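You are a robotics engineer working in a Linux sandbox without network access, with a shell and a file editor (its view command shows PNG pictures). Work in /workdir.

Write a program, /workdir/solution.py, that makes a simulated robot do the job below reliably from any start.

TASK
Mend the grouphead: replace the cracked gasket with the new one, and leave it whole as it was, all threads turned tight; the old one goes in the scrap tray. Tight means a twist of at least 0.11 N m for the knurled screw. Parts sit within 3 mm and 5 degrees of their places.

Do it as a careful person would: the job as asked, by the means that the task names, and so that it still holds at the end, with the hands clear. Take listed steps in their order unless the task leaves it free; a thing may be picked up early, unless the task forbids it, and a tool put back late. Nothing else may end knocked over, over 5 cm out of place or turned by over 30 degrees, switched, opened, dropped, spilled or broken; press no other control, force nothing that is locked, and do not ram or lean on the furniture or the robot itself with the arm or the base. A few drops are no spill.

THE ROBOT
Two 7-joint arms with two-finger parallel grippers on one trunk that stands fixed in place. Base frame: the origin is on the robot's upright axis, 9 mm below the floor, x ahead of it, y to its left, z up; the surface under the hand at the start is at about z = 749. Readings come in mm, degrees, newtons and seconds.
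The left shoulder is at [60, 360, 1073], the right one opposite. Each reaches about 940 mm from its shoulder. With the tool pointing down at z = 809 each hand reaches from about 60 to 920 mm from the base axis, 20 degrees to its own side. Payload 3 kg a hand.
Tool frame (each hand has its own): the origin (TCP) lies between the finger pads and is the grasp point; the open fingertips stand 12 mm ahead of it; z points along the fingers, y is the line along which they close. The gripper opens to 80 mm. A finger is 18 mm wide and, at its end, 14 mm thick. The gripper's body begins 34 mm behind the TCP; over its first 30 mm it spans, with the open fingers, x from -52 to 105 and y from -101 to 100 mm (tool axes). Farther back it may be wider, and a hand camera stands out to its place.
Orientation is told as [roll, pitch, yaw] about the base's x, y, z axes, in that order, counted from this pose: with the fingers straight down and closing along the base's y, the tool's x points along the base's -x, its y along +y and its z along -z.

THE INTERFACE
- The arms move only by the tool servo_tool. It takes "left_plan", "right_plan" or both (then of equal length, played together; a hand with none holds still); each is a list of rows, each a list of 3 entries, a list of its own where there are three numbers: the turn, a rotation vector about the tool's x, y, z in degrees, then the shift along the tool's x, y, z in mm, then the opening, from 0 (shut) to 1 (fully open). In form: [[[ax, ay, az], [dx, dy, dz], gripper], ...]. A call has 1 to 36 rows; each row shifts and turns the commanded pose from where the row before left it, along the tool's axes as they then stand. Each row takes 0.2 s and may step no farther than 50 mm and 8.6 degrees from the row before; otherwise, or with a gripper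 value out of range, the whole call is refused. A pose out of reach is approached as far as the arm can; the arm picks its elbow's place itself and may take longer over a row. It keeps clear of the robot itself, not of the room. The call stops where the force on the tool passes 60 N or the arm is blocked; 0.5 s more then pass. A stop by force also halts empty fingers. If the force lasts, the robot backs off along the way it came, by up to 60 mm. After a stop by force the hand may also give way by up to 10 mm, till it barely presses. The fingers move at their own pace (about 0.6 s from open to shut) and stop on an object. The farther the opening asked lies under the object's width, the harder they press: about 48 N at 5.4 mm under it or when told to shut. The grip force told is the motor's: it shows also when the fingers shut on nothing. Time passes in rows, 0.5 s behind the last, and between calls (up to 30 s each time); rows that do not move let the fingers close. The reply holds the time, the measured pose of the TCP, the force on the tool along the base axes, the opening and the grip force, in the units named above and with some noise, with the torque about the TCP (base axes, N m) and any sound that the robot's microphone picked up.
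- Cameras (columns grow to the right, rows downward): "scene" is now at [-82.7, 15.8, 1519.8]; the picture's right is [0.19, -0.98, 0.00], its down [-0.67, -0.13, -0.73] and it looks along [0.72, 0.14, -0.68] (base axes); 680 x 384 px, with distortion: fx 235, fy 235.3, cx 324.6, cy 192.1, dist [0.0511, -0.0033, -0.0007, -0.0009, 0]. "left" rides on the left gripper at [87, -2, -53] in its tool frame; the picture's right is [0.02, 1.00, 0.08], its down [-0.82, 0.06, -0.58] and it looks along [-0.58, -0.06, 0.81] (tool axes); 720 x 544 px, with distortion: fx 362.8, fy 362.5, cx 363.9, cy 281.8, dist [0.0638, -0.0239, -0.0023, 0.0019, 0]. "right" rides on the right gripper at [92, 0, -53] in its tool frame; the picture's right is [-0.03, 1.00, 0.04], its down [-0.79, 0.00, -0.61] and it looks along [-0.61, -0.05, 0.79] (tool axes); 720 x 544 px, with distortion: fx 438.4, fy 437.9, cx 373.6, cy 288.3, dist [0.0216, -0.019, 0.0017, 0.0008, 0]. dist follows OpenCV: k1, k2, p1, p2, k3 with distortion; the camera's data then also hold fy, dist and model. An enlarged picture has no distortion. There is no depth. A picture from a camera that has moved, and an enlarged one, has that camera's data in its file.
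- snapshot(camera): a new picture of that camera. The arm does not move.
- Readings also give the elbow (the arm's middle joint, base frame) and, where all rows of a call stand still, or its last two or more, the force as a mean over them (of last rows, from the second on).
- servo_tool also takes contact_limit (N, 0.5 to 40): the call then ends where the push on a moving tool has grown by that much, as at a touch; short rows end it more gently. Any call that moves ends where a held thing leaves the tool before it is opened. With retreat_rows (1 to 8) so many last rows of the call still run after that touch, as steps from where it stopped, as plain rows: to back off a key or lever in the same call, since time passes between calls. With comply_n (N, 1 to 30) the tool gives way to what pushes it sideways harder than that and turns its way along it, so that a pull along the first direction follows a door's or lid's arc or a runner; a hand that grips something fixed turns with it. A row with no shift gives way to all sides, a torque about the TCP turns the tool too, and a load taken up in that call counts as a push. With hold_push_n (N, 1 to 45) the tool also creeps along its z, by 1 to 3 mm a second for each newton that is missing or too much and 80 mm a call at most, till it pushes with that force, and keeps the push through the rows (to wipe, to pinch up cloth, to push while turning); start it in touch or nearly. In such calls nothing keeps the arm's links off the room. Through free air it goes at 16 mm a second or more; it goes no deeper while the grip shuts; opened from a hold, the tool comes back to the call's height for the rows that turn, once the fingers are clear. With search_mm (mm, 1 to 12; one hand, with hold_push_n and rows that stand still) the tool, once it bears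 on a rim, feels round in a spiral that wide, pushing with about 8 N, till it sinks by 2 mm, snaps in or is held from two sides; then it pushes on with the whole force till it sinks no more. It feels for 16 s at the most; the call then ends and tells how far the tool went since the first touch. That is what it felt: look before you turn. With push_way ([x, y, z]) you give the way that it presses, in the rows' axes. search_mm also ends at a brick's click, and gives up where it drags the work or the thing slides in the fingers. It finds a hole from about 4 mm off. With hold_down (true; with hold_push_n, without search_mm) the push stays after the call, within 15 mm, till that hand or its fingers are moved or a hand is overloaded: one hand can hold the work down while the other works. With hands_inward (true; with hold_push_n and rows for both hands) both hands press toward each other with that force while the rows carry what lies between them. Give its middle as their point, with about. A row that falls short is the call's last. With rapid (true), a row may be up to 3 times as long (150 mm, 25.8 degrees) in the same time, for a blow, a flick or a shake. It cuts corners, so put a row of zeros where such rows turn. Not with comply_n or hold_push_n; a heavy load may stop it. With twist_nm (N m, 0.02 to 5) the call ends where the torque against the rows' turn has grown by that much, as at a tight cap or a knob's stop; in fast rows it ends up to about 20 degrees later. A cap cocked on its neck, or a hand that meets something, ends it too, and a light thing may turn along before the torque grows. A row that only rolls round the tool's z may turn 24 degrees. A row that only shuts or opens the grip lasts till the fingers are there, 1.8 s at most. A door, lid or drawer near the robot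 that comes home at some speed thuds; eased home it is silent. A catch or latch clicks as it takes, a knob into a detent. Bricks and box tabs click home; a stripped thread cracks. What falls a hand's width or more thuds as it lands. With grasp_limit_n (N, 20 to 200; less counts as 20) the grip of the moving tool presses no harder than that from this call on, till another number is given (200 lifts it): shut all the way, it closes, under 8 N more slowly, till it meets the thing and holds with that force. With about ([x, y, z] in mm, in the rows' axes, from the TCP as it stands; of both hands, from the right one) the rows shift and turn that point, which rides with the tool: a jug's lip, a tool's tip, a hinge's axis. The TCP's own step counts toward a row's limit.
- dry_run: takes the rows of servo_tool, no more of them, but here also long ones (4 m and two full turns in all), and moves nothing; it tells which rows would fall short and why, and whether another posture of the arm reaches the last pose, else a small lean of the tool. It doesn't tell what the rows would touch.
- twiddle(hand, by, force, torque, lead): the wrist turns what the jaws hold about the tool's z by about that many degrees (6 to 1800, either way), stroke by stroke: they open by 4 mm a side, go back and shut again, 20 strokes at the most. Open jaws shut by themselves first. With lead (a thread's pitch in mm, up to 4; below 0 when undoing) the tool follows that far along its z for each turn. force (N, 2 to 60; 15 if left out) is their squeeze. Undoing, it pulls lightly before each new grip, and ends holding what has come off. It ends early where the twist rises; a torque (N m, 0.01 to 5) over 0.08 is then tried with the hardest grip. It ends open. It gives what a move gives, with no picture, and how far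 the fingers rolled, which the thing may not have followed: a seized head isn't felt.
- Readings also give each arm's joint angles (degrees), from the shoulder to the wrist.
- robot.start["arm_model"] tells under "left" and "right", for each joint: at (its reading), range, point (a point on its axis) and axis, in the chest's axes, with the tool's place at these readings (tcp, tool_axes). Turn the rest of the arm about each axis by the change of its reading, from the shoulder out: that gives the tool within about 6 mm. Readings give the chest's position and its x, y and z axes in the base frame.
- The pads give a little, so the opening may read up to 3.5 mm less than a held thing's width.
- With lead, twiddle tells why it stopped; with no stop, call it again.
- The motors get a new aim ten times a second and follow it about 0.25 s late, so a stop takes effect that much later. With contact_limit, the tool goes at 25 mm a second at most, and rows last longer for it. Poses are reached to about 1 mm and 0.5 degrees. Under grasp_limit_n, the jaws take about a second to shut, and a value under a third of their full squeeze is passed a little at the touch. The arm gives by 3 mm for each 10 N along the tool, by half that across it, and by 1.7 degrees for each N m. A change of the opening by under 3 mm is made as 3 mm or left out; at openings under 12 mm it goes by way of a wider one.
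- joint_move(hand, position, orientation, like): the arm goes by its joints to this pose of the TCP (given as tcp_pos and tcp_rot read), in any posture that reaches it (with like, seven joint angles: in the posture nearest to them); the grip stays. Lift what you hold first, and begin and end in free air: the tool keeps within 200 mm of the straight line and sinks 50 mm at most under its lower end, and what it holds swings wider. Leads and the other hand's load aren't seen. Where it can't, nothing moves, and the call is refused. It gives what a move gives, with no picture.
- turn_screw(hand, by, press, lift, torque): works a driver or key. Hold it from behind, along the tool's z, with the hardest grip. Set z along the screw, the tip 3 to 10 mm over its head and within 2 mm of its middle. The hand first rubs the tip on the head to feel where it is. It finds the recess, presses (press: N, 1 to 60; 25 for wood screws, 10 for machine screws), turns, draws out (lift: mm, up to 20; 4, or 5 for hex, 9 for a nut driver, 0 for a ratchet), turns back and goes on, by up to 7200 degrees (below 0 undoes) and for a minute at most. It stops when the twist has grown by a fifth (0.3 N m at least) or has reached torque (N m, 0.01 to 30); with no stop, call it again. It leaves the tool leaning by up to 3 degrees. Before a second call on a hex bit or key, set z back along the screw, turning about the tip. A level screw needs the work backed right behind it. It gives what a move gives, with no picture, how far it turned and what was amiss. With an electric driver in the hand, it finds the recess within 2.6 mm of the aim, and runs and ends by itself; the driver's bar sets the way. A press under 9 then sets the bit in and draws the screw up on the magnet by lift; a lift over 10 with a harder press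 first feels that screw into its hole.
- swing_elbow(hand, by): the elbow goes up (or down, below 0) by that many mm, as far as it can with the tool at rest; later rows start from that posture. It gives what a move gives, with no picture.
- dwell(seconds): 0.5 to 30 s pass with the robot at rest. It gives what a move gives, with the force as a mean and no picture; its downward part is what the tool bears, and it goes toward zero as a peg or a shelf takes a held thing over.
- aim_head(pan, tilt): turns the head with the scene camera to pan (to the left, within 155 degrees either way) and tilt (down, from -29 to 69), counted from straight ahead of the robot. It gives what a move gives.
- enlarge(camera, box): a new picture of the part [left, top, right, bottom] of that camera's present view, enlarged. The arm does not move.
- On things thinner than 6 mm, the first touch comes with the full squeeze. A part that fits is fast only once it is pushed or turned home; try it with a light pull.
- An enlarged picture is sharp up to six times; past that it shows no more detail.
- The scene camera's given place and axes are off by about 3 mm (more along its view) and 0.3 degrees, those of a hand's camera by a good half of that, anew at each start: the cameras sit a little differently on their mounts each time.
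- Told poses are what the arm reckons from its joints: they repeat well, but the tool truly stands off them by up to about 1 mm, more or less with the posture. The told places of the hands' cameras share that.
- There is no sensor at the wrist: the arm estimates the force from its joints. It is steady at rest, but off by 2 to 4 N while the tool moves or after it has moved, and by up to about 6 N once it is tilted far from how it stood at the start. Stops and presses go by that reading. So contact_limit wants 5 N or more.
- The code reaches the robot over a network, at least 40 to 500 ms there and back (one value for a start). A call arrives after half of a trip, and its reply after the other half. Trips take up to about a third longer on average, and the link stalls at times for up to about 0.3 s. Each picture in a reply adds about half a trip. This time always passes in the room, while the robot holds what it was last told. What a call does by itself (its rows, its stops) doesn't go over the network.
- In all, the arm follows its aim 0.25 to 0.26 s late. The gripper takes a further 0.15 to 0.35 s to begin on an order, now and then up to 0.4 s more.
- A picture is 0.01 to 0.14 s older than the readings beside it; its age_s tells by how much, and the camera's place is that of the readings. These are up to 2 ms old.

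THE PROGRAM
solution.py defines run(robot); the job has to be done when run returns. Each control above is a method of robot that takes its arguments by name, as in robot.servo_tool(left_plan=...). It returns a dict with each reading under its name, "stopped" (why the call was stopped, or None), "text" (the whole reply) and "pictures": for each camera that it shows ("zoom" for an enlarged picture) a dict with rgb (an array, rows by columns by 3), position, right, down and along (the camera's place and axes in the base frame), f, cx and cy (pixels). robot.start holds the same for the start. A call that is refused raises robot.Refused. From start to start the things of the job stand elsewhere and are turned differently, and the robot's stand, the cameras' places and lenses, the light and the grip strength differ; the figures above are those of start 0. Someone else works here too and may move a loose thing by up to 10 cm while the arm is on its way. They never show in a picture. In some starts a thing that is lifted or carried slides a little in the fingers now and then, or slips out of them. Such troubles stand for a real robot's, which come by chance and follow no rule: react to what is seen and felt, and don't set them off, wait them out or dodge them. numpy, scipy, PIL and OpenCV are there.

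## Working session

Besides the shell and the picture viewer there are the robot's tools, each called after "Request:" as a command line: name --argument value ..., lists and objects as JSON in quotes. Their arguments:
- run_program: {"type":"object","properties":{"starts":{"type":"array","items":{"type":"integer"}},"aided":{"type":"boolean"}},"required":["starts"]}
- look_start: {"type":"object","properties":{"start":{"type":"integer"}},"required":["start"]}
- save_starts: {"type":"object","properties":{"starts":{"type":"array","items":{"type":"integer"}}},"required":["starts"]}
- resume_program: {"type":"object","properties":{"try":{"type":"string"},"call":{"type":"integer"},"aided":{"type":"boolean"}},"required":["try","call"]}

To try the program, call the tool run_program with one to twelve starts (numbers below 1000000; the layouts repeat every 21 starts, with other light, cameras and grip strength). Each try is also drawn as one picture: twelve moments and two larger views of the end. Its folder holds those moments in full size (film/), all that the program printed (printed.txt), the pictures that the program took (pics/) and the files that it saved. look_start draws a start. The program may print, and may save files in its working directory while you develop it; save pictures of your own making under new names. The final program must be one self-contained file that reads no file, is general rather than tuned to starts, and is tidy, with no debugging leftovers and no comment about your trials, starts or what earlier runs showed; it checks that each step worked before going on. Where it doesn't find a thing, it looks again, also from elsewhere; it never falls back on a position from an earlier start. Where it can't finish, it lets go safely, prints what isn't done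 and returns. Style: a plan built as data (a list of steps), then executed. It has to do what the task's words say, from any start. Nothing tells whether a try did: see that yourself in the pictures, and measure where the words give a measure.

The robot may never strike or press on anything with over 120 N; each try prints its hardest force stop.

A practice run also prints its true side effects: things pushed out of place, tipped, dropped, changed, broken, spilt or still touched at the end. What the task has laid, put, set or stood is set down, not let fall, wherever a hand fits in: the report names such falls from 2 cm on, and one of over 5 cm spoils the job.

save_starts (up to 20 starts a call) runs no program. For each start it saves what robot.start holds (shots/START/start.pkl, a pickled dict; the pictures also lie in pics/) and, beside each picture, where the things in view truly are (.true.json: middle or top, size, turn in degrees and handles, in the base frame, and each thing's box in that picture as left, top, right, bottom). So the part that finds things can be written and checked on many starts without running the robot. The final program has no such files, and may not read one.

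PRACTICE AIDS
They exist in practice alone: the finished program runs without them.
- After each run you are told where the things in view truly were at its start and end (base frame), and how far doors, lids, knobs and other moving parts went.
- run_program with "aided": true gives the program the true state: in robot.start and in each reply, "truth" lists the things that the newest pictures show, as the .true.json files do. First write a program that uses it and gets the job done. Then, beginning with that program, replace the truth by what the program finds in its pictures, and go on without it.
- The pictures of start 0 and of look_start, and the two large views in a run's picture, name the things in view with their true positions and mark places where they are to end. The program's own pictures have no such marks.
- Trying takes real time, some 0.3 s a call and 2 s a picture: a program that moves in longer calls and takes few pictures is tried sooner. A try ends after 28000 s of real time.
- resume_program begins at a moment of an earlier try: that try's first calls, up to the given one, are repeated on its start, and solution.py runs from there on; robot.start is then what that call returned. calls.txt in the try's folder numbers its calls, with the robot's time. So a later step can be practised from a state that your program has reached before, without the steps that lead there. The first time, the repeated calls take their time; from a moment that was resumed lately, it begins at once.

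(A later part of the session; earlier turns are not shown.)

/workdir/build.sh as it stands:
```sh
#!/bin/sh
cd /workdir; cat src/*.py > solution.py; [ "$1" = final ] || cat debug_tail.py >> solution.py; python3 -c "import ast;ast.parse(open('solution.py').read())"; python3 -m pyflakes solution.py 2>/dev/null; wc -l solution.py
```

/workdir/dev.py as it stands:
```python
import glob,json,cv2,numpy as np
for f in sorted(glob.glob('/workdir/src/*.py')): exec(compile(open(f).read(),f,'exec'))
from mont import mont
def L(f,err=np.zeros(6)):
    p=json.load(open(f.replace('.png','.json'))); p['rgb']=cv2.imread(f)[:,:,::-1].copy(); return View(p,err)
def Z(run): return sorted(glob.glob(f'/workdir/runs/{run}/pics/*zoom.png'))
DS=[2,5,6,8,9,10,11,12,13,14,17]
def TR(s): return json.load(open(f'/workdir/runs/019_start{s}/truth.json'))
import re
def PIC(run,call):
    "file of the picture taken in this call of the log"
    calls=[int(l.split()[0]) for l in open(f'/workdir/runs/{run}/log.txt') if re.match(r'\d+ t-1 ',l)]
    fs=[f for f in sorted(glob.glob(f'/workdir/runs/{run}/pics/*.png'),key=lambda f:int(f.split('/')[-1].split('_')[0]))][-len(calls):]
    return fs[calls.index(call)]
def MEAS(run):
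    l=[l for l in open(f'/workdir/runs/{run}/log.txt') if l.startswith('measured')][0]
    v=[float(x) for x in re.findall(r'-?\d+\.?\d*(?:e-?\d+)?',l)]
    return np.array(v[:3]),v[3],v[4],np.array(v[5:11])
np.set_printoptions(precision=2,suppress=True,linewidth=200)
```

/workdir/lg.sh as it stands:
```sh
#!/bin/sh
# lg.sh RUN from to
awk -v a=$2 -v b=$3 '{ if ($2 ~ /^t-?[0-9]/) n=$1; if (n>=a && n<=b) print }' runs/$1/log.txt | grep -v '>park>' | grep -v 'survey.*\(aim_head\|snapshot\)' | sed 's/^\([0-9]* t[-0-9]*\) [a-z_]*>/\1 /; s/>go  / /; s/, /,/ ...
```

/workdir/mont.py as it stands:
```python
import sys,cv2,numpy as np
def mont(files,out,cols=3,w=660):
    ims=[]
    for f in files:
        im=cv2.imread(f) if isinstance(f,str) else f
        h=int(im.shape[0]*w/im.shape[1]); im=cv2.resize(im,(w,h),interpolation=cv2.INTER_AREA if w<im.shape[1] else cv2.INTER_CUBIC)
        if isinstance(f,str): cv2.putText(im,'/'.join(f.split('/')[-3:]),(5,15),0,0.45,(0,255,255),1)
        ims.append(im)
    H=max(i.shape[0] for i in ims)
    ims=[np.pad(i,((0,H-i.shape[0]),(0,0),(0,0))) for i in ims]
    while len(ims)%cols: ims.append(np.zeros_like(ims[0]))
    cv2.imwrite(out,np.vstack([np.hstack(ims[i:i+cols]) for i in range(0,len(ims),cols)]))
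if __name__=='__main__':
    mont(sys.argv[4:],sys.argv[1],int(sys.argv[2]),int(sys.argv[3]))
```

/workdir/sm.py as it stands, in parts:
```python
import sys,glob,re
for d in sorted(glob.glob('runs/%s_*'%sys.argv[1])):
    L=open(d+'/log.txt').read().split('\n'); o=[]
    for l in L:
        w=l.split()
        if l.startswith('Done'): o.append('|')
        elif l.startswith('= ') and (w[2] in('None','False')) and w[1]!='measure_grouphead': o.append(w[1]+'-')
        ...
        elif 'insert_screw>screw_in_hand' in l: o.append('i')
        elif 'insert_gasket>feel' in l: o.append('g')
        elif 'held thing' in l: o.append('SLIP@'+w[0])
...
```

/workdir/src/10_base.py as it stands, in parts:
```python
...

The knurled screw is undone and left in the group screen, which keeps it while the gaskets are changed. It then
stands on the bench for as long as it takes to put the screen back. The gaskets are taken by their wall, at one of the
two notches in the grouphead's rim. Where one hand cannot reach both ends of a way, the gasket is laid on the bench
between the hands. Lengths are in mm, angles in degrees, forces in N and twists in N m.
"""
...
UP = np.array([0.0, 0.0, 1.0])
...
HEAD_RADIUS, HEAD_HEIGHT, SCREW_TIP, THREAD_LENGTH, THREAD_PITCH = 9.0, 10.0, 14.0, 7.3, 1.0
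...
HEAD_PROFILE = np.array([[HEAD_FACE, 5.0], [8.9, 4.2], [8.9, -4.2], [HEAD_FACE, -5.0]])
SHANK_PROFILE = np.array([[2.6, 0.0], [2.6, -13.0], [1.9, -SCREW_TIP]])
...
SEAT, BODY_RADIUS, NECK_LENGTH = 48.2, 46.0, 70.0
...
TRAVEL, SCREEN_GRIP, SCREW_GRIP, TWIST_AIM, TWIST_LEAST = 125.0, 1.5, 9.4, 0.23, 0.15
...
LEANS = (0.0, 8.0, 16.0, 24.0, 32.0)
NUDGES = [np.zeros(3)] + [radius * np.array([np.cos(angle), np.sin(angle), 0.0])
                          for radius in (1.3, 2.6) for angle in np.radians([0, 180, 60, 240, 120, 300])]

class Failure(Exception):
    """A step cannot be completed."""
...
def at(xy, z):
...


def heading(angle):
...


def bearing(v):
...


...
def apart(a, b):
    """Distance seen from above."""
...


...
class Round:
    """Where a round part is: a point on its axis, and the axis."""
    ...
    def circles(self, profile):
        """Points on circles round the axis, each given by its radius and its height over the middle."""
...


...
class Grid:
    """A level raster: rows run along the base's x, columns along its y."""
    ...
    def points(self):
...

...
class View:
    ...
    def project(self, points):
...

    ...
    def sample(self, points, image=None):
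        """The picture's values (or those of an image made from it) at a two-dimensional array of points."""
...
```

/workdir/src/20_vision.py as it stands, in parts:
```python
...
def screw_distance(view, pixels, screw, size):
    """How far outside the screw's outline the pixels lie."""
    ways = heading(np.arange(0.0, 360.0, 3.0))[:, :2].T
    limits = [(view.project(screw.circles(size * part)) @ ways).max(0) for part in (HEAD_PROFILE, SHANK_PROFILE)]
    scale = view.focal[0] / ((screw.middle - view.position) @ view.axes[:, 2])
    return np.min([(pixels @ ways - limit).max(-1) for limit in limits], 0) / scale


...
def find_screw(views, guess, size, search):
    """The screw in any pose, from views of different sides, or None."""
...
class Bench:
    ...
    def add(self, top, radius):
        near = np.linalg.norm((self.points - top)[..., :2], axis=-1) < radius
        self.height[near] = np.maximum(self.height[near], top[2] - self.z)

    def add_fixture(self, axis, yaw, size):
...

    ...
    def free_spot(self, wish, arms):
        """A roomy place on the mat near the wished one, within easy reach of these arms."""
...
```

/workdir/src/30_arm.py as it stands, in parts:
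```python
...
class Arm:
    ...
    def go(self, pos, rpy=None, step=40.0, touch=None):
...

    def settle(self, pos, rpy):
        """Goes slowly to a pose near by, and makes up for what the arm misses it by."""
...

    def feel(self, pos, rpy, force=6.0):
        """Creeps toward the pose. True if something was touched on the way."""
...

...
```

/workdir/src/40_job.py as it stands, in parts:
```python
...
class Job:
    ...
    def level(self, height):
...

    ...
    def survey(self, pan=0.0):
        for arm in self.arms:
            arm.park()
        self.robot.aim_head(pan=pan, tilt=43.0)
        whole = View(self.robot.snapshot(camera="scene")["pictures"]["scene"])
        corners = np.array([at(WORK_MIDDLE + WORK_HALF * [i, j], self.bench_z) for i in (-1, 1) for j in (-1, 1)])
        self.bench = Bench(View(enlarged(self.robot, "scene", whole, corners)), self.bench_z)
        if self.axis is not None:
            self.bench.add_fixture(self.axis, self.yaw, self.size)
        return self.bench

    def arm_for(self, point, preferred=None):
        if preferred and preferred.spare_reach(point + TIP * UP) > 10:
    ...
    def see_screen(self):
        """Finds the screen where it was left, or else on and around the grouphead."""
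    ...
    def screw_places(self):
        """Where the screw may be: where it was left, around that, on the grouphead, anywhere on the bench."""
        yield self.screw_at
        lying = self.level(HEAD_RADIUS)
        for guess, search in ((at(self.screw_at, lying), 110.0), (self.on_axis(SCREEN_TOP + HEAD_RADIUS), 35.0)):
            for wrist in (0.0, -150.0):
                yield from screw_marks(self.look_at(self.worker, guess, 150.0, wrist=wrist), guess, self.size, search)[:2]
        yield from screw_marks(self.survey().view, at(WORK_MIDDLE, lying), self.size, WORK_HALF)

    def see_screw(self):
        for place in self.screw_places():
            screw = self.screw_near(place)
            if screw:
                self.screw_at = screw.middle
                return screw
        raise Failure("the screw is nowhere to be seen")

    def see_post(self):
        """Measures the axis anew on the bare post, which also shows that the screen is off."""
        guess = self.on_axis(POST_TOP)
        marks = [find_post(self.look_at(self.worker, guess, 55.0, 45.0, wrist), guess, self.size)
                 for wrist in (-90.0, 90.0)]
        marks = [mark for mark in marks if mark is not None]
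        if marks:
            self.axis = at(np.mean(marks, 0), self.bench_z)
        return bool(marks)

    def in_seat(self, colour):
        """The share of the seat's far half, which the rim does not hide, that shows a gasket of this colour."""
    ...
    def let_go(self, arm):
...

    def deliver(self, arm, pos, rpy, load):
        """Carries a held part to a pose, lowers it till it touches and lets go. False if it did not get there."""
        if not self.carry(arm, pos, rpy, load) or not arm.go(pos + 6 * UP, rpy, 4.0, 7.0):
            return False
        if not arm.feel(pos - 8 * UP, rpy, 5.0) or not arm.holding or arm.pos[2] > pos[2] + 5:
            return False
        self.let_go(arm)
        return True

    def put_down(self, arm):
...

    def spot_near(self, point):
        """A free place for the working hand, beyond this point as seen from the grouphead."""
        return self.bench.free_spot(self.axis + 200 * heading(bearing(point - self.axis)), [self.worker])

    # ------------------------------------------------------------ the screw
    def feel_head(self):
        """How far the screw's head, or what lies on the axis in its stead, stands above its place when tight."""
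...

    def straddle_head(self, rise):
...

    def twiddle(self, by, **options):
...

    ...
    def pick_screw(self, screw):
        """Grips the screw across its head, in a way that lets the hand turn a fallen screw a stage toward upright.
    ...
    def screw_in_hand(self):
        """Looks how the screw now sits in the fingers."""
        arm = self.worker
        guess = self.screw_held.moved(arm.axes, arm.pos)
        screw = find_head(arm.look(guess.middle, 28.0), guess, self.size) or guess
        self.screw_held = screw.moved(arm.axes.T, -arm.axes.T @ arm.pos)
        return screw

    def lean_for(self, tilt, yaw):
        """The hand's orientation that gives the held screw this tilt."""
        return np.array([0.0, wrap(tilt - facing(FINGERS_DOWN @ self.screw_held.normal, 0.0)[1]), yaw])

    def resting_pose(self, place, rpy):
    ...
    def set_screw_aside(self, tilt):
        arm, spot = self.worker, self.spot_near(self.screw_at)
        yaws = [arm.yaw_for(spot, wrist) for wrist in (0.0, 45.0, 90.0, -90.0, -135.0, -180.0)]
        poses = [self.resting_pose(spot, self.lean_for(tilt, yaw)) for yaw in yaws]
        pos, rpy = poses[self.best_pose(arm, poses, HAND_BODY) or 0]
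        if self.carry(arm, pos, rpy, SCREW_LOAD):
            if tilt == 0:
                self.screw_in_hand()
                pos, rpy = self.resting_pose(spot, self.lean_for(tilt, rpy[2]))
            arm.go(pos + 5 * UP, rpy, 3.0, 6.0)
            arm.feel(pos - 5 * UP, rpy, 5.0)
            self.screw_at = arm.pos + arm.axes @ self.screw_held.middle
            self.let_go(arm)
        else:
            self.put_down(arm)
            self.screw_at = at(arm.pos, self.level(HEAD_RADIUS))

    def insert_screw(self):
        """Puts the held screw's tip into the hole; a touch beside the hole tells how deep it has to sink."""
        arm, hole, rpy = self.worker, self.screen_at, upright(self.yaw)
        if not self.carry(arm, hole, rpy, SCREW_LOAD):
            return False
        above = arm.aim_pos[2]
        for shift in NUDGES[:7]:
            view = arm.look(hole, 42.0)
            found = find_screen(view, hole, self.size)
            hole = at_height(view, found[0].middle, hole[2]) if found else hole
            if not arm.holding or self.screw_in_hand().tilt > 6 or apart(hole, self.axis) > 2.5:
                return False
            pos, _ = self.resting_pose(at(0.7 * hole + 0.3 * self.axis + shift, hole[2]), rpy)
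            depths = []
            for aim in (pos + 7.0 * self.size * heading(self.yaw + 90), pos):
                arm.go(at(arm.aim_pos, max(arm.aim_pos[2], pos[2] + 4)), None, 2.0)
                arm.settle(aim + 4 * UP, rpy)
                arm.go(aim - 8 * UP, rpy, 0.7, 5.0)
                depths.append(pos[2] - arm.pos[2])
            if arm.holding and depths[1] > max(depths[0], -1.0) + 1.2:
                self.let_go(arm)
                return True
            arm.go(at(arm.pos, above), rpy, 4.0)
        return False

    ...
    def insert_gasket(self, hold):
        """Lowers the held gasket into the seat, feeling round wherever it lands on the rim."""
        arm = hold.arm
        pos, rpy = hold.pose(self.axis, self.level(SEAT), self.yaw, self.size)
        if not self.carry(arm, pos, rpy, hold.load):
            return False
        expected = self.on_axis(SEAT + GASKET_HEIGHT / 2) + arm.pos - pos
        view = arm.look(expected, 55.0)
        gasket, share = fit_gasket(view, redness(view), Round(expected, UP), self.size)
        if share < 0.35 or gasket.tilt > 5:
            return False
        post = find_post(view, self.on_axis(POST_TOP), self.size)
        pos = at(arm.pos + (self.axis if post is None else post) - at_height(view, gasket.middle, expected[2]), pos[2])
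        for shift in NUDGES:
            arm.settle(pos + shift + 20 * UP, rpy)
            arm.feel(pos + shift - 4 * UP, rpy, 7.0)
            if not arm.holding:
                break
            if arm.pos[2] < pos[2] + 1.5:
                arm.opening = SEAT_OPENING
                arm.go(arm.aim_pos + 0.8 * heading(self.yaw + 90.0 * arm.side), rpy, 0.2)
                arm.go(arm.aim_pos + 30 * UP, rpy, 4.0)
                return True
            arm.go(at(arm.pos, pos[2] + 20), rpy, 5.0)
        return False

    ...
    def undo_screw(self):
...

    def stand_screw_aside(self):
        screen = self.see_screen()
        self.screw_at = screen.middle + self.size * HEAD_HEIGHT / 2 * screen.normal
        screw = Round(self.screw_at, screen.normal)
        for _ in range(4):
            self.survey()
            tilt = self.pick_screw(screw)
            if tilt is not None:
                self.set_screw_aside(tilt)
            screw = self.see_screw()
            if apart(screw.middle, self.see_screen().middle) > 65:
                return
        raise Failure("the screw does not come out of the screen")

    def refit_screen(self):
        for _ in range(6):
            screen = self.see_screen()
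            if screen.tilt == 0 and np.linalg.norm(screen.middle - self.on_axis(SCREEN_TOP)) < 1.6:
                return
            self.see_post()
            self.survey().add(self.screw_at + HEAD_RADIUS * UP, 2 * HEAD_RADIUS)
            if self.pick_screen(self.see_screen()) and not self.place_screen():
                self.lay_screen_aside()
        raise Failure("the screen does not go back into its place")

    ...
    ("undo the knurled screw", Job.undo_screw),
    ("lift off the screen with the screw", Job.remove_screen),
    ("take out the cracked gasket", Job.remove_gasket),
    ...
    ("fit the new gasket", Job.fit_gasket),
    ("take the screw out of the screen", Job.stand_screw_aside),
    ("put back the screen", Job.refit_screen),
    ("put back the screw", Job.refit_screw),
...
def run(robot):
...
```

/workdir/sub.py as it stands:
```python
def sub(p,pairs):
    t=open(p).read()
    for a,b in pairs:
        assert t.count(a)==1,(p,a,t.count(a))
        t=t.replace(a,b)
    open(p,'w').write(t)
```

```bash
cd /workdir && python3 - <<'E'
from sub import sub
sub('src/10_base.py',[("NUDGES = [np.zeros(3)] + [radius * np.array([np.cos(angle), np.sin(angle), 0.0])\n                          for radius in (1.3, 2.6) for angle in np.radians([0, 180, 60, 240, 120, 300])]",
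"NUDGES = [np.zeros(3)] * 2 + [radius * np.array([np.cos(angle), np.sin(angle), 0.0])\n                              for radius in (1.3, 2.6) for angle in np.radians([180, 0, 240, 60, 120, 300])]"),
('''The knurled screw is undone and left in the group screen, which keeps it while the gaskets are changed. It then
stands on the bench for as long as it takes to put the screen back. The gaskets are taken by their wall, at one of the
two notches in the grouphead's rim. Where one hand cannot reach both ends of a way, the gasket is laid on the bench
between the hands. Lengths are in mm, angles in degrees, forces in N and twists in N m.''',
'''The knurled screw and the group screen wait on the bench while the gaskets are changed. The gaskets are taken by their
wall, at one of the two notches in the grouphead's rim. Where one hand cannot reach both ends of a way, the gasket is
laid on the bench between the hands. Lengths are in mm, angles in degrees, forces in N and twists in N m.''')])
sub('src/20_vision.py',[("""        near = np.linalg.norm((self.points - top)[..., :2], axis=-1) < radius
        self.height[near] = np.maximum(self.height[near], top[2] - self.z)
""","""        gap = np.linalg.norm((self.points - top)[..., :2], axis=-1) - radius
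        self.height = np.maximum(self.height, (gap < 0) * (top[2] - self.z))
        self.room = np.minimum(self.room, gap)
""")])
sub('src/40_job.py',[("""            self.bench.add_fixture(self.axis, self.yaw, self.size)
""","""            self.bench.add_fixture(self.axis, self.yaw, self.size)
        if self.screw_at is not None:
            self.bench.add(self.screw_at + HEAD_RADIUS * UP, 1.5 * HEAD_RADIUS)
"""),
('''    def spot_near(self, point):
        """A free place for the working hand, beyond this point as seen from the grouphead."""
        return self.bench.free_spot(self.axis + 200 * heading(bearing(point - self.axis)), [self.worker])
''','''    def spot_aside(self, outward):
        """A free place for the working hand, by this angle outside the line from the grouphead to its shoulder."""
        arm = self.worker
        return self.bench.free_spot(self.axis + 200 * heading(bearing(arm.shoulder - self.axis) - outward * arm.side), [arm])
'''),
("self.spot_near(self.screw_at)","self.spot_aside(40.0)"),
("        arm = self.worker\n        spot = self.spot_near(self.axis + heading(bearing(arm.shoulder - self.axis) - 20 * arm.side))","        arm, spot = self.worker, self.spot_aside(10.0)"),
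("""        for shift in NUDGES:
            arm.settle(pos + shift + 20 * UP, rpy)
            arm.feel(pos + shift - 4 * UP, rpy, 7.0)
""","""        drift = np.zeros(3)
        for shift in NUDGES:
            aim = pos + shift - drift
            arm.settle(aim + 20 * UP, rpy)
            arm.feel(aim - 4 * UP, rpy, 7.0)
            drift = at(arm.pos - aim, 0.0)
"""),
("NUDGES[:7]","NUDGES[:8]"),
("""                self.let_go(arm)
                return True
            arm.go(at(arm.pos, above)""","""                self.screw_at = arm.pos - SCREW_GRIP * UP
                self.let_go(arm)
                return True
            arm.go(at(arm.pos, above)"""),
("""        arm = self.worker
        for _ in range(9):
            self.straddle_head(self.feel_head())
            stopped = self.twiddle(-1800, force=40, lead=-0.85 * self.size * THREAD_PITCH)
            if "come off" in stopped:
                arm.opening = 0.0
                arm.feel(at(self.axis, arm.pos[2] - 15), None, 5.0)
                return self.let_go(arm)
        raise Failure("the screw does not come out of its thread")
""","""        self.survey()
        for _ in range(9):
            self.straddle_head(self.feel_head())
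            if "come off" in self.twiddle(-1800, force=40, lead=-0.85 * self.size * THREAD_PITCH):
                self.worker.opening, self.screw_held = 0.0, Round(SCREW_GRIP * UP, -UP)
                return
        raise Failure("the screw does not come out of its thread")

    def stand_screw_aside(self):
        self.set_screw_aside(0.0)
        for _ in range(4):
            screw = self.see_screw()
            if screw.middle[2] < self.level(SEAT):
                return
            if screw.tilt == 0 and apart(screw.middle, self.axis) < 2.5:
                self.undo_screw()
                self.set_screw_aside(0.0)
            elif (tilt := self.pick_screw(screw)) is not None:
                self.set_screw_aside(tilt)
        raise Failure("the screw does not come off the grouphead")
"""),
("""    def stand_screw_aside(self):
        screen = self.see_screen()
        self.screw_at = screen.middle + self.size * HEAD_HEIGHT / 2 * screen.normal
        screw = Round(self.screw_at, screen.normal)
        for _ in range(4):
            self.survey()
            tilt = self.pick_screw(screw)
            if tilt is not None:
                self.set_screw_aside(tilt)
            screw = self.see_screw()
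            if apart(screw.middle, self.see_screen().middle) > 65:
                return
        raise Failure("the screw does not come out of the screen")

""",""),
("self.survey().add(self.screw_at + HEAD_RADIUS * UP, 2 * HEAD_RADIUS)","self.survey()"),
("""    ("lift off the screen with the screw", Job.remove_screen),""","""    ("stand the screw aside", Job.stand_screw_aside),
    ("lift off the screen", Job.remove_screen),"""),
("""    ("take the screw out of the screen", Job.stand_screw_aside),
""",""),
])
E
./build.sh; python3 - <<'E'
from dev import *
r='043_start131'; ax,size,yaw,err=MEAS(r)
v=L('runs/043_start131/pics/286_zoom.png',err)
g=Grid(np.array([687,127,ax[2]+15.2*size]),45,0.15)
im=v.sample(g.points()).astype(np.uint8)[:,:,::-1].copy()
for rr in (26,31): cv2.circle(im,(300,300),int(rr*size/0.15),(0,0,255),1)
cv2.imwrite('m.png',im)
E
```

```text
1420 solution.py
```

View /workdir/m.png

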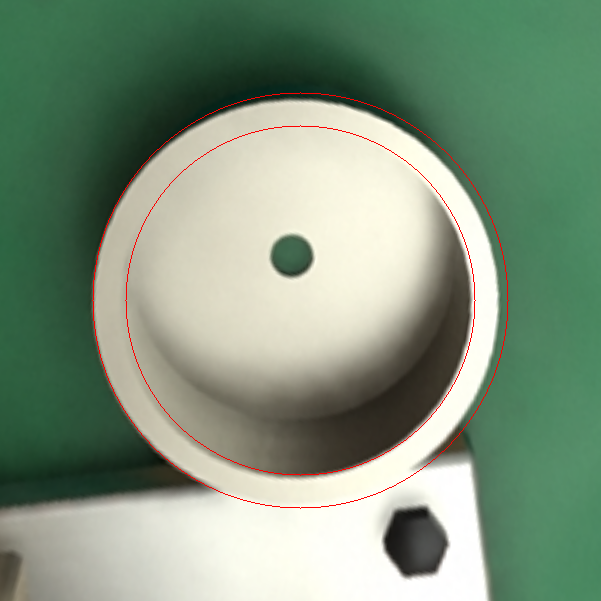

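Request:
run_program --starts '[127,129,130,133,137,138,139,141,142,149]'

```text
start 127: the program ran to its end; ended at 930 s after 315 calls; force stops 0; side effects: none; picture: runs/044_start127/film.png
truly, at the start (base frame, mm): new gasket middle [782.0, -208.0, 741.0], turned 16.0 degrees; group screen middle [810.0, 168.0, 797.0], turned -83.0 degrees; knurled screw middle [810.0, 168.0, 804.0], turned -83.0 degrees; cracked gasket middle [810.0, 168.0, 786.0], turned -83.0 degrees; scrap tray top [744.0, 414.0, 741.0], turned -94.0 degrees; screw holder middle [735.0, -51.0, 744.0], turned -68.0 degrees; scrap tray middle [744.0, 414.0, 751.0], turned -94.0 degrees
truly, at the end (base frame, mm): new gasket middle [810.0, 169.0, 786.0], turned -53.0 degrees; group screen middle [810.0, 169.0, 797.0], turned -84.0 degrees; knurled screw middle [809.0, 168.0, 804.0], turned -54.0 degrees; cracked gasket middle [746.0, 411.0, 745.0], turned -45.0 degrees; scrap tray top [744.0, 414.0, 741.0], turned -94.0 degrees
Done: clear the hands.

start 129: the program ran to its end; ended at 861 s after 302 calls; force stops 0; side effects: none; picture: runs/044_start129/film.png
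truly, at the start (base frame, mm): new gasket middle [733.0, -171.0, 753.0], turned 93.0 degrees; group screen middle [769.0, 89.0, 816.0], turned -78.0 degrees; knurled screw middle [769.0, 89.0, 825.0], turned -78.0 degrees; cracked gasket middle [769.0, 89.0, 803.0], turned -78.0 degrees; scrap tray top [719.0, 311.0, 753.0], turned -77.0 degrees; scrap tray middle [719.0, 311.0, 762.0], turned -77.0 degrees; returned grouphead middle [795.0, 95.0, 790.0], turned -78.0 degrees; screw holder middle [671.0, -96.0, 757.0], turned -63.0 degrees
truly, at the end (base frame, mm): new gasket middle [769.0, 89.0, 803.0], turned 4.0 degrees; group screen middle [769.0, 88.0, 816.0], turned -77.0 degrees; knurled screw middle [768.0, 89.0, 825.0], turned -3.0 degrees; cracked gasket middle [722.0, 309.0, 757.0], turned -32.0 degrees; scrap tray top [719.0, 311.0, 753.0], turned -77.0 degrees
Done: clear the hands.

start 130: the program ran to its end; ended at 973 s after 333 calls; force stops 0; side effects: none; picture: runs/044_start130/film.png
truly, at the start (base frame, mm): new gasket middle [647.0, -290.0, 753.0], turned -68.0 degrees; group screen middle [775.0, -10.0, 816.0], turned -96.0 degrees; knurled screw middle [775.0, -10.0, 825.0], turned -96.0 degrees; cracked gasket middle [775.0, -10.0, 804.0], turned -96.0 degrees; scrap tray top [763.0, 245.0, 752.0], turned -77.0 degrees; screw holder middle [625.0, -165.0, 757.0], turned -40.0 degrees; scrap tray middle [763.0, 245.0, 762.0], turned -77.0 degrees; returned grouphead middle [802.0, -13.0, 790.0], turned -96.0 degrees
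truly, at the end (base frame, mm): new gasket middle [775.0, -10.0, 804.0], turned -74.0 degrees; group screen middle [775.0, -10.0, 816.0], turned -96.0 degrees; knurled screw middle [775.0, -10.0, 825.0], turned 6.0 degrees; cracked gasket middle [763.0, 243.0, 757.0], turned 91.0 degrees; scrap tray top [763.0, 245.0, 752.0], turned -77.0 degrees
Done: clear the hands.

start 133: the program ran to its end; ended at 920 s after 307 calls; force stops 0; side effects: none; picture: runs/044_start133/film.png
truly, at the start (base frame, mm): new gasket middle [825.0, -122.0, 745.0], turned 34.0 degrees; group screen middle [778.0, 88.0, 802.0], turned -79.0 degrees; knurled screw middle [778.0, 88.0, 810.0], turned -79.0 degrees; cracked gasket middle [778.0, 88.0, 790.0], turned -79.0 degrees; scrap tray top [722.0, 319.0, 745.0], turned -60.0 degrees; screw holder middle [676.0, -133.0, 748.0], turned -39.0 degrees; scrap tray middle [722.0, 319.0, 755.0], turned -60.0 degrees; returned grouphead middle [802.0, 93.0, 778.0], turned -79.0 degrees
truly, at the end (base frame, mm): new gasket middle [778.0, 90.0, 790.0], turned 7.0 degrees; group screen middle [777.0, 88.0, 802.0], turned -79.0 degrees; knurled screw middle [778.0, 89.0, 810.0], turned -1.0 degrees; cracked gasket middle [722.0, 315.0, 749.0], turned -104.0 degrees; scrap tray top [722.0, 319.0, 745.0], turned -60.0 degrees
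Done: clear the hands.

start 137: the program ran to its end; ended at 733 s after 320 calls; force stops 0; side effects: none; picture: runs/044_start137/film.png
truly, at the start (base frame, mm): new gasket middle [802.0, -117.0, 747.0], turned 68.0 degrees; group screen middle [784.0, 128.0, 807.0], turned -75.0 degrees; knurled screw middle [784.0, 128.0, 816.0], turned -75.0 degrees; cracked gasket middle [784.0, 128.0, 795.0], turned -75.0 degrees; scrap tray top [725.0, 356.0, 747.0], turned -74.0 degrees; screw holder middle [682.0, -42.0, 750.0], turned -64.0 degrees; scrap tray middle [725.0, 356.0, 757.0], turned -74.0 degrees; returned grouphead middle [810.0, 135.0, 782.0], turned -75.0 degrees
truly, at the end (base frame, mm): new gasket middle [648.0, 69.0, 747.0], turned -153.0 degrees; group screen middle [621.0, 180.0, 750.0], turned -75.0 degrees; cracked gasket middle [728.0, 354.0, 751.0], turned -28.0 degrees; scrap tray top [725.0, 356.0, 747.0], turned -74.0 degrees
Stopped: the new gasket does not go into its seat. Not done: fit the new gasket; put back the screen; put back

start 138: the program ran to its end; ended at 829 s after 320 calls; force stops 0; side effects: none; picture: runs/044_start138/film.png
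truly, at the start (base frame, mm): new gasket middle [684.0, -436.0, 747.0], turned -149.0 degrees; group screen middle [753.0, -141.0, 809.0], turned -94.0 degrees; knurled screw middle [753.0, -141.0, 818.0], turned -94.0 degrees; cracked gasket middle [753.0, -141.0, 797.0], turned -94.0 degrees; scrap tray top [737.0, 122.0, 747.0], turned -84.0 degrees; screw holder middle [606.0, -316.0, 751.0], turned -97.0 degrees; scrap tray middle [737.0, 122.0, 757.0], turned -84.0 degrees
truly, at the end (base frame, mm): new gasket middle [754.0, -142.0, 797.0], turned -142.0 degrees; group screen middle [754.0, -141.0, 809.0], turned -94.0 degrees; knurled screw middle [753.0, -141.0, 818.0], turned 86.0 degrees; cracked gasket middle [735.0, 122.0, 751.0], turned -89.0 degrees; scrap tray top [737.0, 122.0, 747.0], turned -84.0 degrees; screw holder middle [606.0, -316.0, 751.0], turned -97.0 degrees
Done: clear the hands.

start 139: the program ran to its end; ended at 1044 s after 366 calls; force stops 0; side effects: none; picture: runs/044_start139/film.png
truly, at the start (base frame, mm): new gasket middle [792.0, -73.0, 750.0], turned 21.0 degrees; group screen middle [748.0, 180.0, 813.0], turned -77.0 degrees; knurled screw middle [748.0, 180.0, 822.0], turned -77.0 degrees; cracked gasket middle [748.0, 180.0, 801.0], turned -77.0 degrees; scrap tray top [702.0, 413.0, 750.0], turned -93.0 degrees; screw holder middle [694.0, -30.0, 754.0], turned -45.0 degrees; scrap tray middle [702.0, 413.0, 760.0], turned -93.0 degrees; returned grouphead middle [774.0, 186.0, 787.0], turned -77.0 degrees
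truly, at the end (base frame, mm): new gasket middle [747.0, 180.0, 801.0], turned 32.0 degrees; group screen middle [747.0, 180.0, 813.0], turned -77.0 degrees; knurled screw middle [747.0, 180.0, 822.0], turned -60.0 degrees; cracked gasket middle [704.0, 408.0, 754.0], turned -48.0 degrees; scrap tray top [702.0, 412.0, 750.0], turned -93.0 degrees; scrap tray middle [702.0, 412.0, 760.0], turned -93.0 degrees
Done: clear the hands.

start 141: the program ran to its end; ended at 1145 s after 431 calls; force stops 0; side effects: none; picture: runs/044_start141/film.png
truly, at the start (base frame, mm): 
truly, at the end (base frame, mm): 
Done: clear the hands.

start 142: the program ran to its end; ended at 461 s after 136 calls; force stops 0; side effects: none; picture: runs/044_start142/film.png
truly, at the start (base frame, mm): new gasket middle [792.0, -271.0, 740.0], turned -62.0 degrees; group screen middle [768.0, -116.0, 804.0], turned -92.0 degrees; knurled screw middle [768.0, -116.0, 813.0], turned -92.0 degrees; cracked gasket middle [768.0, -116.0, 791.0], turned -92.0 degrees; scrap tray top [753.0, 122.0, 739.0], turned -103.0 degrees; scrap tray middle [753.0, 122.0, 749.0], turned -103.0 degrees; screw holder middle [676.0, -281.0, 744.0], turned -69.0 degrees; returned grouphead middle [796.0, -117.0, 777.0], turned -92.0 degrees
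truly, at the end (base frame, mm): new gasket middle [792.0, -271.0, 740.0], turned -62.0 degrees; group screen middle [768.0, -116.0, 804.0], turned -93.0 degrees; knurled screw middle [613.0, -381.0, 745.0], turned -82.0 degrees; cracked gasket middle [768.0, -116.0, 791.0], turned -93.0 degrees; scrap tray top [753.0, 122.0, 739.0], turned -103.0 degrees
Stopped: the screw is nowhere to be seen. Not done: stand the screw aside; lift off the screen; take out the c

start 149: the program ran to its end; ended at 1007 s after 339 calls; force stops 0; side effects: none; picture: runs/044_start149/film.png
truly, at the start (base frame, mm): 
truly, at the end (base frame, mm): new gasket middle [783.0, -9.0, 785.0], turned 167.0 degrees; group screen middle [783.0, -8.0, 797.0], turned -76.0 degrees; knurled screw middle [782.0, -9.0, 805.0], turned -84.0 degrees; cracked gasket middle [708.0, 247.0, 742.0], turned -159.0 degrees; scrap tray top [712.0, 248.0, 737.0], turned -67.0 degrees
Done: clear the hands.
```

```bash
cd /workdir; python3 sm.py 044 | sed 's/find_//g' | cut -c1-230; awk '/Done: put the crack/{f=1} f' runs/044_start137/log.txt | grep '^= fit_gasket' | head -3;  awk '/Done: undo/{f=1} f' runs/044_start142/log.txt | grep -v 'travel' | sed 's/stand_screw_aside>//; s/, /,/g' | head -14 | cut -c1-150
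```

```text
127 ||||| l0 0.15 || r0 l0 g 1.00 || P i | 0.32 ||
129 ||||| l0 0.46 || r0 l0 g 1.00 || P i | 0.26 ||
130 ||||| r0 0.34 | gasket- l0 | r0 g g 1.00 || P i | 0.24 ||
133 ||||| l0 0.32 || post- r0 l0 g g g 1.00 | post- | P i | 0.36 ||
137 ||||| l0 0.24 || r0 deliver- pick_gasket- 0.00 pick_gasket- 0.00 pick_gasket- 0.00 pick_gasket- 0.00 pick_gasket- 0.00 pick_gasket- 0.00 pick_gasket- 0.00
138 ||||| r0 0.51 | gasket- gasket- l0 | r0 g 1.00 || P i | 0.30 ||
139 ||||| l0 0.34 || r0 pick_gasket- 0.00 l0 g 1.00 | screen- screen- screen- screen- | P i | 0.22 ||
141 ||||| r0 0.32 | gasket- l0 | r0 SLIP@200 carry- insert_gasket- 0.00 r0 g g g g g g g g g g g g g g insert_gasket- deliver- r0 g 1.00 || P i | 0.27 ||
142 ||| screw- screw- screw- screw- screw- screw- screw-
149 ||||| r0 0.51 | gasket- l0 | r0 g 1.00 || P i | 0.26 ||
Done: undo the knurled screw.
71 t285 set_screw_aside>carry>go  r [767.4,-115.7,851.9] [-0.1,-0.1,-131.3] w17.5 F[1.6,-0.1,-0.9] M-0.25 e1184  
72 t290 set_screw_aside>carry  r [613.0,-380.7,784.8] [0.0,0.0,88.3] w17.5 F[-0.8,-0.8,-0.4] M0.03 e1304  
= carry True
73 t-1 set_screw_aside>screw_in_hand>look>enlarged enlarge 
= find_head R([ 613.11 -380.21  776.12] t0.5 b-93)
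74 t293 set_screw_aside>go  r [612.7,-380.6,763.3] [0.1,0.5,87.8] w17.5 F[1.1,-0.6,-1.1] M0.01 e1291  
75 t295 set_screw_aside>feel>go  r [612.7,-381.1,758.4] [0.1,0.5,87.9] w17.5 F[1.2,-0.6,0.1] M0.05 e1288 stopped in row 5 (right hand): TOUCH 
76 t296 set_screw_aside>let_go>grip  r [612.7,-381.1,758.3] [0.1,0.5,88.4] w26.5 F[1.2,-0.7,-0.8] M0.04 e1288  
77 t298 set_screw_aside>let_go>go  r [611.8,-380.7,783.2] [0.1,0.5,88.4] w26.5 F[0.5,-0.5,-1.1] M-0.26 e1303  
81 t-1 see_screw>screw_near>look_at>look>enlarged enlarge 
83 t-1 see_screw>screw_near>look_at>look>enlarged enlarge 
85 t-1 see_screw>screw_near>look_at>look>enlarged enlarge 
= find_screw None
```

```bash
cd /workdir && awk '/Done: put the crack/{f=1} f' runs/044_start137/log.txt | grep -v 'survey\|look_at\|tray' | sed 's/fit_gasket>//; s/lay_between_hands>//; s/, /,/g' | cut -c1-165 | sed -n '8,30p'; python3 - <<'E'
from dev import *
import subprocess
r='044_start142'; r2='044_start137'
c=[int(l.split()[0]) for l in open(f'runs/{r2}/log.txt') if 'see_gasket>look_at>look' in l]
subprocess.run(['python3','mont.py','m.png','3','450',PIC(r,81),PIC(r,83),PIC(r,85),PIC(r2,c[2]),PIC(r2,c[3]),PIC(r2,c[-1])])
E
```

```text
162 t451 pick_gasket>feel>go  r [797.8,-147.4,755.1] [-0.1,0.2,-10.1] w24.0 F[1.5,-0.4,0.4] M0.17 e1124 stopped in row 16 (right hand): TOUCH 
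163 t452 pick_gasket>go  r [797.5,-147.2,757.0] [-0.1,0.2,-10.1] w24.0 F[1.6,-0.1,-1.0] M0.11 e1126  
164 t454 pick_gasket>grip_wall>grip  r [797.5,-147.3,756.9] [-0.1,0.2,-10.1] w7.6 F[1.7,0.0,-0.9] M0.12 e1125  
= pick_gasket H(right 1 0)
165 t455 lay_gasket>deliver>carry>go  r [797.5,-147.4,771.9] [-0.1,0.2,-10.1] w7.6 F[1.8,-0.5,-1.2] M-0.17 e1137  
166 t460 lay_gasket>deliver>carry  r [673.2,88.7,785.8] [0.1,0.2,130.1] w7.3 F[1.4,-0.1,-0.3] M-0.02 e1148  
= carry True
167 t462 lay_gasket>deliver>go  r [672.8,89.0,770.8] [-0.8,0.0,129.9] w7.3 F[-0.5,-0.7,1.7] M-0.04 e1141 stopped in row 6 (right hand): TOUCH 
= deliver False
168 t463 put_down>go  r [673.7,89.8,771.5] [-0.2,0.1,129.8] w7.3 F[0.5,-1.0,1.3] M-0.01 e1138 stopped in row 2 (right hand): TOUCH 
169 t465 put_down>let_go>grip  r [672.6,88.8,771.5] [-0.1,0.1,129.8] w16.5 F[0.6,-0.7,1.1] M0.25 e1140  
170 t466 put_down>let_go>go  r [673.2,89.3,796.4] [-0.2,0.0,129.8] w16.5 F[1.1,1.7,0.2] M0.05 e1155  
= find_gasket R([647.58  69.34 746.91] t1.1 b-47)
= find_gasket R([647.88  69.32 745.83] t0.4 b-52)
181 t485 pick_gasket>travel>go  l [680.2,68.9,867.7] [-0.3,0.1,-90.1] w79.9 F[0.2,-0.7,-1.8] M-0.04 e1271  
182 t487 pick_gasket>travel>grip  l [680.2,68.7,867.8] [-0.2,0.1,-90.0] w24.0 F[-0.3,0.1,-1.4] M0.04 e1272  
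183 t491 pick_gasket>travel>go  l [680.2,69.0,773.3] [-0.1,0.1,-90.0] w24.0 F[1.4,-0.6,-1.4] M0.03 e1223  
184 t493 pick_gasket>feel>go  l [680.0,67.9,765.3] [0.0,0.2,-90.2] w24.0 F[0.3,-1.1,-0.4] M-0.01 e1218 stopped in row 8 (left hand): TOUCH 
185 t494 pick_gasket>go  l [680.1,68.7,767.5] [0.0,-0.1,-90.3] w24.0 F[0.0,-5.6,-0.5] M-0.32 e1219  
186 t497 pick_gasket>grip_wall>grip  l [680.4,69.4,767.7] [0.3,0.0,-90.5] w0.0 F[0.3,-3.2,-0.9] M-0.28 e1220  
187 t498 pick_gasket>grip_wall>grip  l [681.0,70.1,768.4] [0.4,-0.1,-90.3] w12.2 F[0.8,-1.9,-0.2] M-0.25 e1220  
= pick_gasket None
= in_seat 0.00
```

View /workdir/m.png

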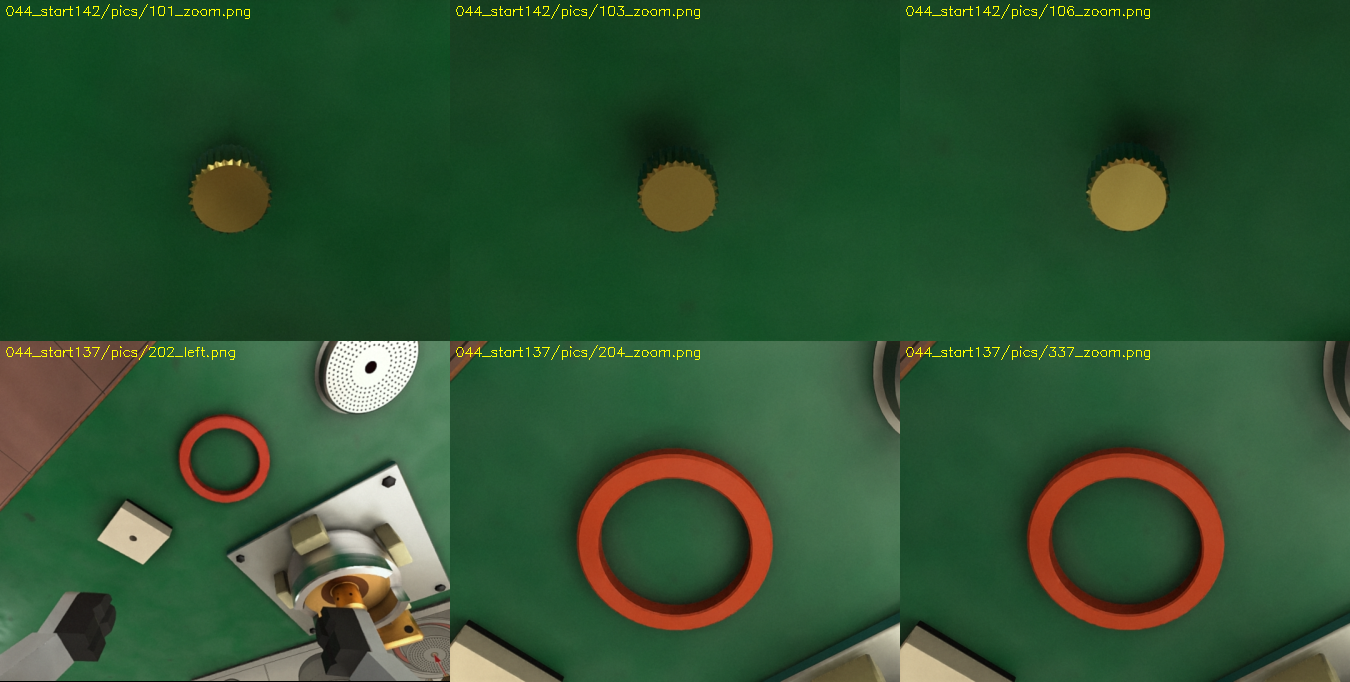

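```bash
cd /workdir && python3 - <<'E'
from sub import sub
sub('src/20_vision.py',[('''    """How far outside the screw's outline the pixels lie."""
    ways = heading(np.arange(0.0, 360.0, 3.0))[:, :2].T
    limits = [(view.project(screw.circles(size * part)) @ ways).max(0) for part in (HEAD_PROFILE, SHANK_PROFILE)]
    scale = view.focal[0] / ((screw.middle - view.position) @ view.axes[:, 2])
    return np.min([(pixels @ ways - limit).max(-1) for limit in limits], 0) / scale
''','''    """How far the pixels lie outside the screw's outline, and outside the head's nearer face."""
    ways = heading(np.arange(0.0, 360.0, 3.0))[:, :2].T
    near_face = HEAD_PROFILE[:2] if (view.position - screw.middle) @ screw.normal > 0 else HEAD_PROFILE[2:]
    head, shank, face = ((pixels @ ways - (view.project(screw.circles(size * part)) @ ways).max(0)).max(-1)
                         for part in (HEAD_PROFILE, SHANK_PROFILE, near_face))
    scale = view.focal[0] / ((screw.middle - view.position) @ view.axes[:, 2])
    return np.hstack([np.minimum(head, shank), face]) / scale
''')])
E
cat > t_screw3.py <<'E'
from dev import *
import sys
from multiprocessing import Pool
def job(a):
    run,cs,old,guess=a
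    ax,size,yaw,err=MEAS(run); views=[L(PIC(run,c),err) for c in cs]
    s=find_screw(views,guess,size,25.0)
    if s is None: return None if old is None else f'{run} {cs[0]} lost'
    d=None if old is None else s.middle-old[0]
    h=(s.middle[2]-ax[2])/size
    exp={0:14,52:9.7,90:8.9,180:5}; k=min(exp,key=lambda k:abs(k-s.tilt))
    if old is None or np.abs(d).max()>0.6 or abs(k-s.tilt)>3 or abs(h-exp[k])>1: return f'{run} {cs[0]} d{d} t{s.tilt:.0f} h{h:.1f}'
    return 'ok'
A=[]
for d in sorted(sum([glob.glob(f'runs/{r}_*') for r in sys.argv[1:]],[])):
    run=d[5:]; cs=[]; z=MEAS(run)[0][2]
    for l in open(d+'/log.txt'):
        m=re.search(r' [lr] \[([^]]*)\] \[([^]]*)\]',l)
        if m: pos=np.array(eval(m[1]))
        if 'screw_near>look_at>look' in l: cs.append(int(l.split()[0]))
        if l.startswith('= find_screw'):
            old=None if 'None' in l else (np.array([float(x) for x in re.search(r'\[([^]]*)\]',l)[1].split()]),)
            A.append((run,cs[-3:],old,at(pos,z+12)))
with Pool(8) as p: R=p.map(job,A)
print(R.count('ok'),R.count(None)); print('\n'.join(r for r in R if r and r!='ok'))
E
grep measured runs/040_start124/log.txt >> runs/042_start124/log.txt; nproc; OMP_NUM_THREADS=1 python3 t_screw3.py 040 042 043 044
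grep measured runs/044_start141/log.txt; ./lg.sh 044_start141 198 236 150 | grep -v 'look_at\|tray\|survey\|settle' | sed 's/insert_gasket>//'; grep 'insert_gasket>feel' runs/044_start141/log.txt | sed 's/.*go  . \(\[[^]]*\]\).*/\1/; s/, /,/g' | tr '\n' ' '; grep '^= see_screen' runs/044_start139/log.txt | cut -c14-45 | tr '\n' ' '
```

```text
2
97 12
043_start128 284 d[ 0.01  0.07 -0.07] t0 h19.2
043_start128 318 d[-0.02 -0.01 -0.02] t0 h19.3
043_start128 352 d[-0.    0.01 -0.03] t0 h19.3
043_start128 386 d[-0.05  0.01 -0.05] t0 h19.3
043_start140 211 d[ 0.03  0.05 -0.19] t0 h12.9
044_start129 80 d[-0.09 -0.04 -0.25] t0 h12.7
044_start129 235 d[-0.1   0.01 -0.17] t0 h12.8
044_start142 81 dNone t0 h13.5
044_start142 89 dNone t0 h13.4
044_start142 97 dNone t0 h13.3
044_start142 130 dNone t0 h13.4
measured [ 751.52 -209.03  741.21] 0.9860481985821412 -14.5 [ 0.63 -1.32  2.25  0.04 -0.03  0.  ]
198 t575 pick_gasket>grip_wall>grip  r [587.5,-538.8,756.3] [0.0,0.2,-30.3] w7.5 F[1.3,0.3,0.4] M0.06 e1287  
= pick_gasket H(right 1 0)
199 t577 carry r [587.5,-539.0,776.1] [0.0,0.2,-30.2] w7.2 F[0.0,-0.1,-0.3] M-0.04 e1299  
200 t578 carry  r [589.5,-534.7,776.5] [0.0,0.2,-30.3] w0.0 F[-0.7,-0.4,0.4] M-0.02 e1299 row 1: the held thing left the tool 
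= carry False
= insert_gasket False
= in_seat 0.00
= find_gasket R([ 595.4  -508.04  748.12] t2.0 b-25)
= find_gasket R([ 595.02 -507.94  746.51] t1.3 b-23)
215 t601 pick_gasket>travel r [585.3,-537.5,863.7] [0.2,0.0,-20.1] w79.6 F[0.9,0.3,1.1] M-0.01 e1343  
216 t602 pick_gasket>travel>grip  r [585.2,-537.8,863.7] [0.1,-0.1,-20.1] w23.7 F[0.8,0.7,0.6] M-0.03 e1343  
217 t607 pick_gasket>travel r [585.1,-538.3,772.8] [0.1,-0.1,-20.1] w23.7 F[1.4,-0.6,2.2] M0.04 e1298  
218 t611 pick_gasket>feel r [585.0,-538.0,753.8] [0.1,0.0,-20.1] w23.7 F[0.0,-0.6,1.3] M0.09 e1287 row 16: TOUCH 
219 t612 pick_gasket r [584.8,-538.3,756.0] [-0.2,-0.2,-19.8] w23.7 F[0.2,-0.8,0.8] M0.09 e1288  
220 t614 pick_gasket>grip_wall>grip  r [584.9,-538.0,756.1] [-0.1,-0.2,-19.8] w7.5 F[0.7,-0.9,0.2] M0.07 e1288  
= pick_gasket H(right 1 0)
221 t616 carry r [584.9,-538.0,775.8] [-0.2,-0.2,-19.8] w7.5 F[1.1,1.3,-0.4] M-0.09 e1300  
222 t620 carry  r [743.1,-240.4,830.6] [-0.3,0.2,-14.8] w7.4 F[-0.3,-2.5,0.8] M0.02 e1248  
= carry True
223 t-1 look>enlarged enlarge 
= fit_gasket (R([ 751.05 -209.76  815.39] t0.3 b164) 0.83)
= find_post [ 751.92 -209.53  810.23]
226 t626 feel r [750.8,-239.8,822.0] [-0.2,0.2,-14.3] w7.5 F[0.1,-1.5,0.6] M0.03 e1238 row 5: TOUCH 
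227 t627 insert_gasket r [750.8,-240.1,823.2] [0.4,-0.2,-14.8] w7.5 F[-0.3,-0.8,0.5] M0.06 e1240  
229 t630 feel r [751.1,-239.9,821.7] [0.4,-0.2,-14.8] w7.5 F[0.4,-0.6,0.7] M0.06 e1239 row 5: TOUCH 
230 t631 insert_gasket r [750.8,-240.3,822.8] [-0.3,0.2,-14.3] w7.5 F[1.1,0.4,0.9] M0.07 e1238  
232 t634 feel r [749.2,-241.3,821.6] [-0.2,0.2,-14.3] w7.5 F[-0.1,0.1,1.0] M0.07 e1239 row 5: TOUCH 
233 t635 insert_gasket r [748.9,-241.0,823.2] [-0.1,-0.3,-14.3] w7.5 F[0.4,0.7,0.8] M-0.02 e1241  
[750.8,-239.8,822.0] [751.1,-239.9,821.7] [749.2,-241.3,821.6] [751.4,-239.3,822.7] [750.2,-241.2,821.8] [751.8,-239.0,823.2] [750.0,-239.3,821.2] [750.8,-240.8,821.6] [747.9,-240.2,820.7] [754.2,-240.0,821.6] [749.2,-242.2,821.5] [751.9,-238.1,822.8] [749.3,-238.2,823.1] [751.9,-241.4,822.0] [744.1,-240.1,803.2] R([748.03 180.13 821.3 ] t0.0 b0 R([588.02 191.54 761.98] t0.0 b0 R([587.9  191.21 761.98] t0.0 b0 R([561.8  267.05 920.3 ] t32.1 b R([552.05 226.36 761.98] t0.0 b0 R([748.01 180.21 821.3 ] t0.0 b0 R([748.05 180.22 821.3 ] t0.0 b0 
```

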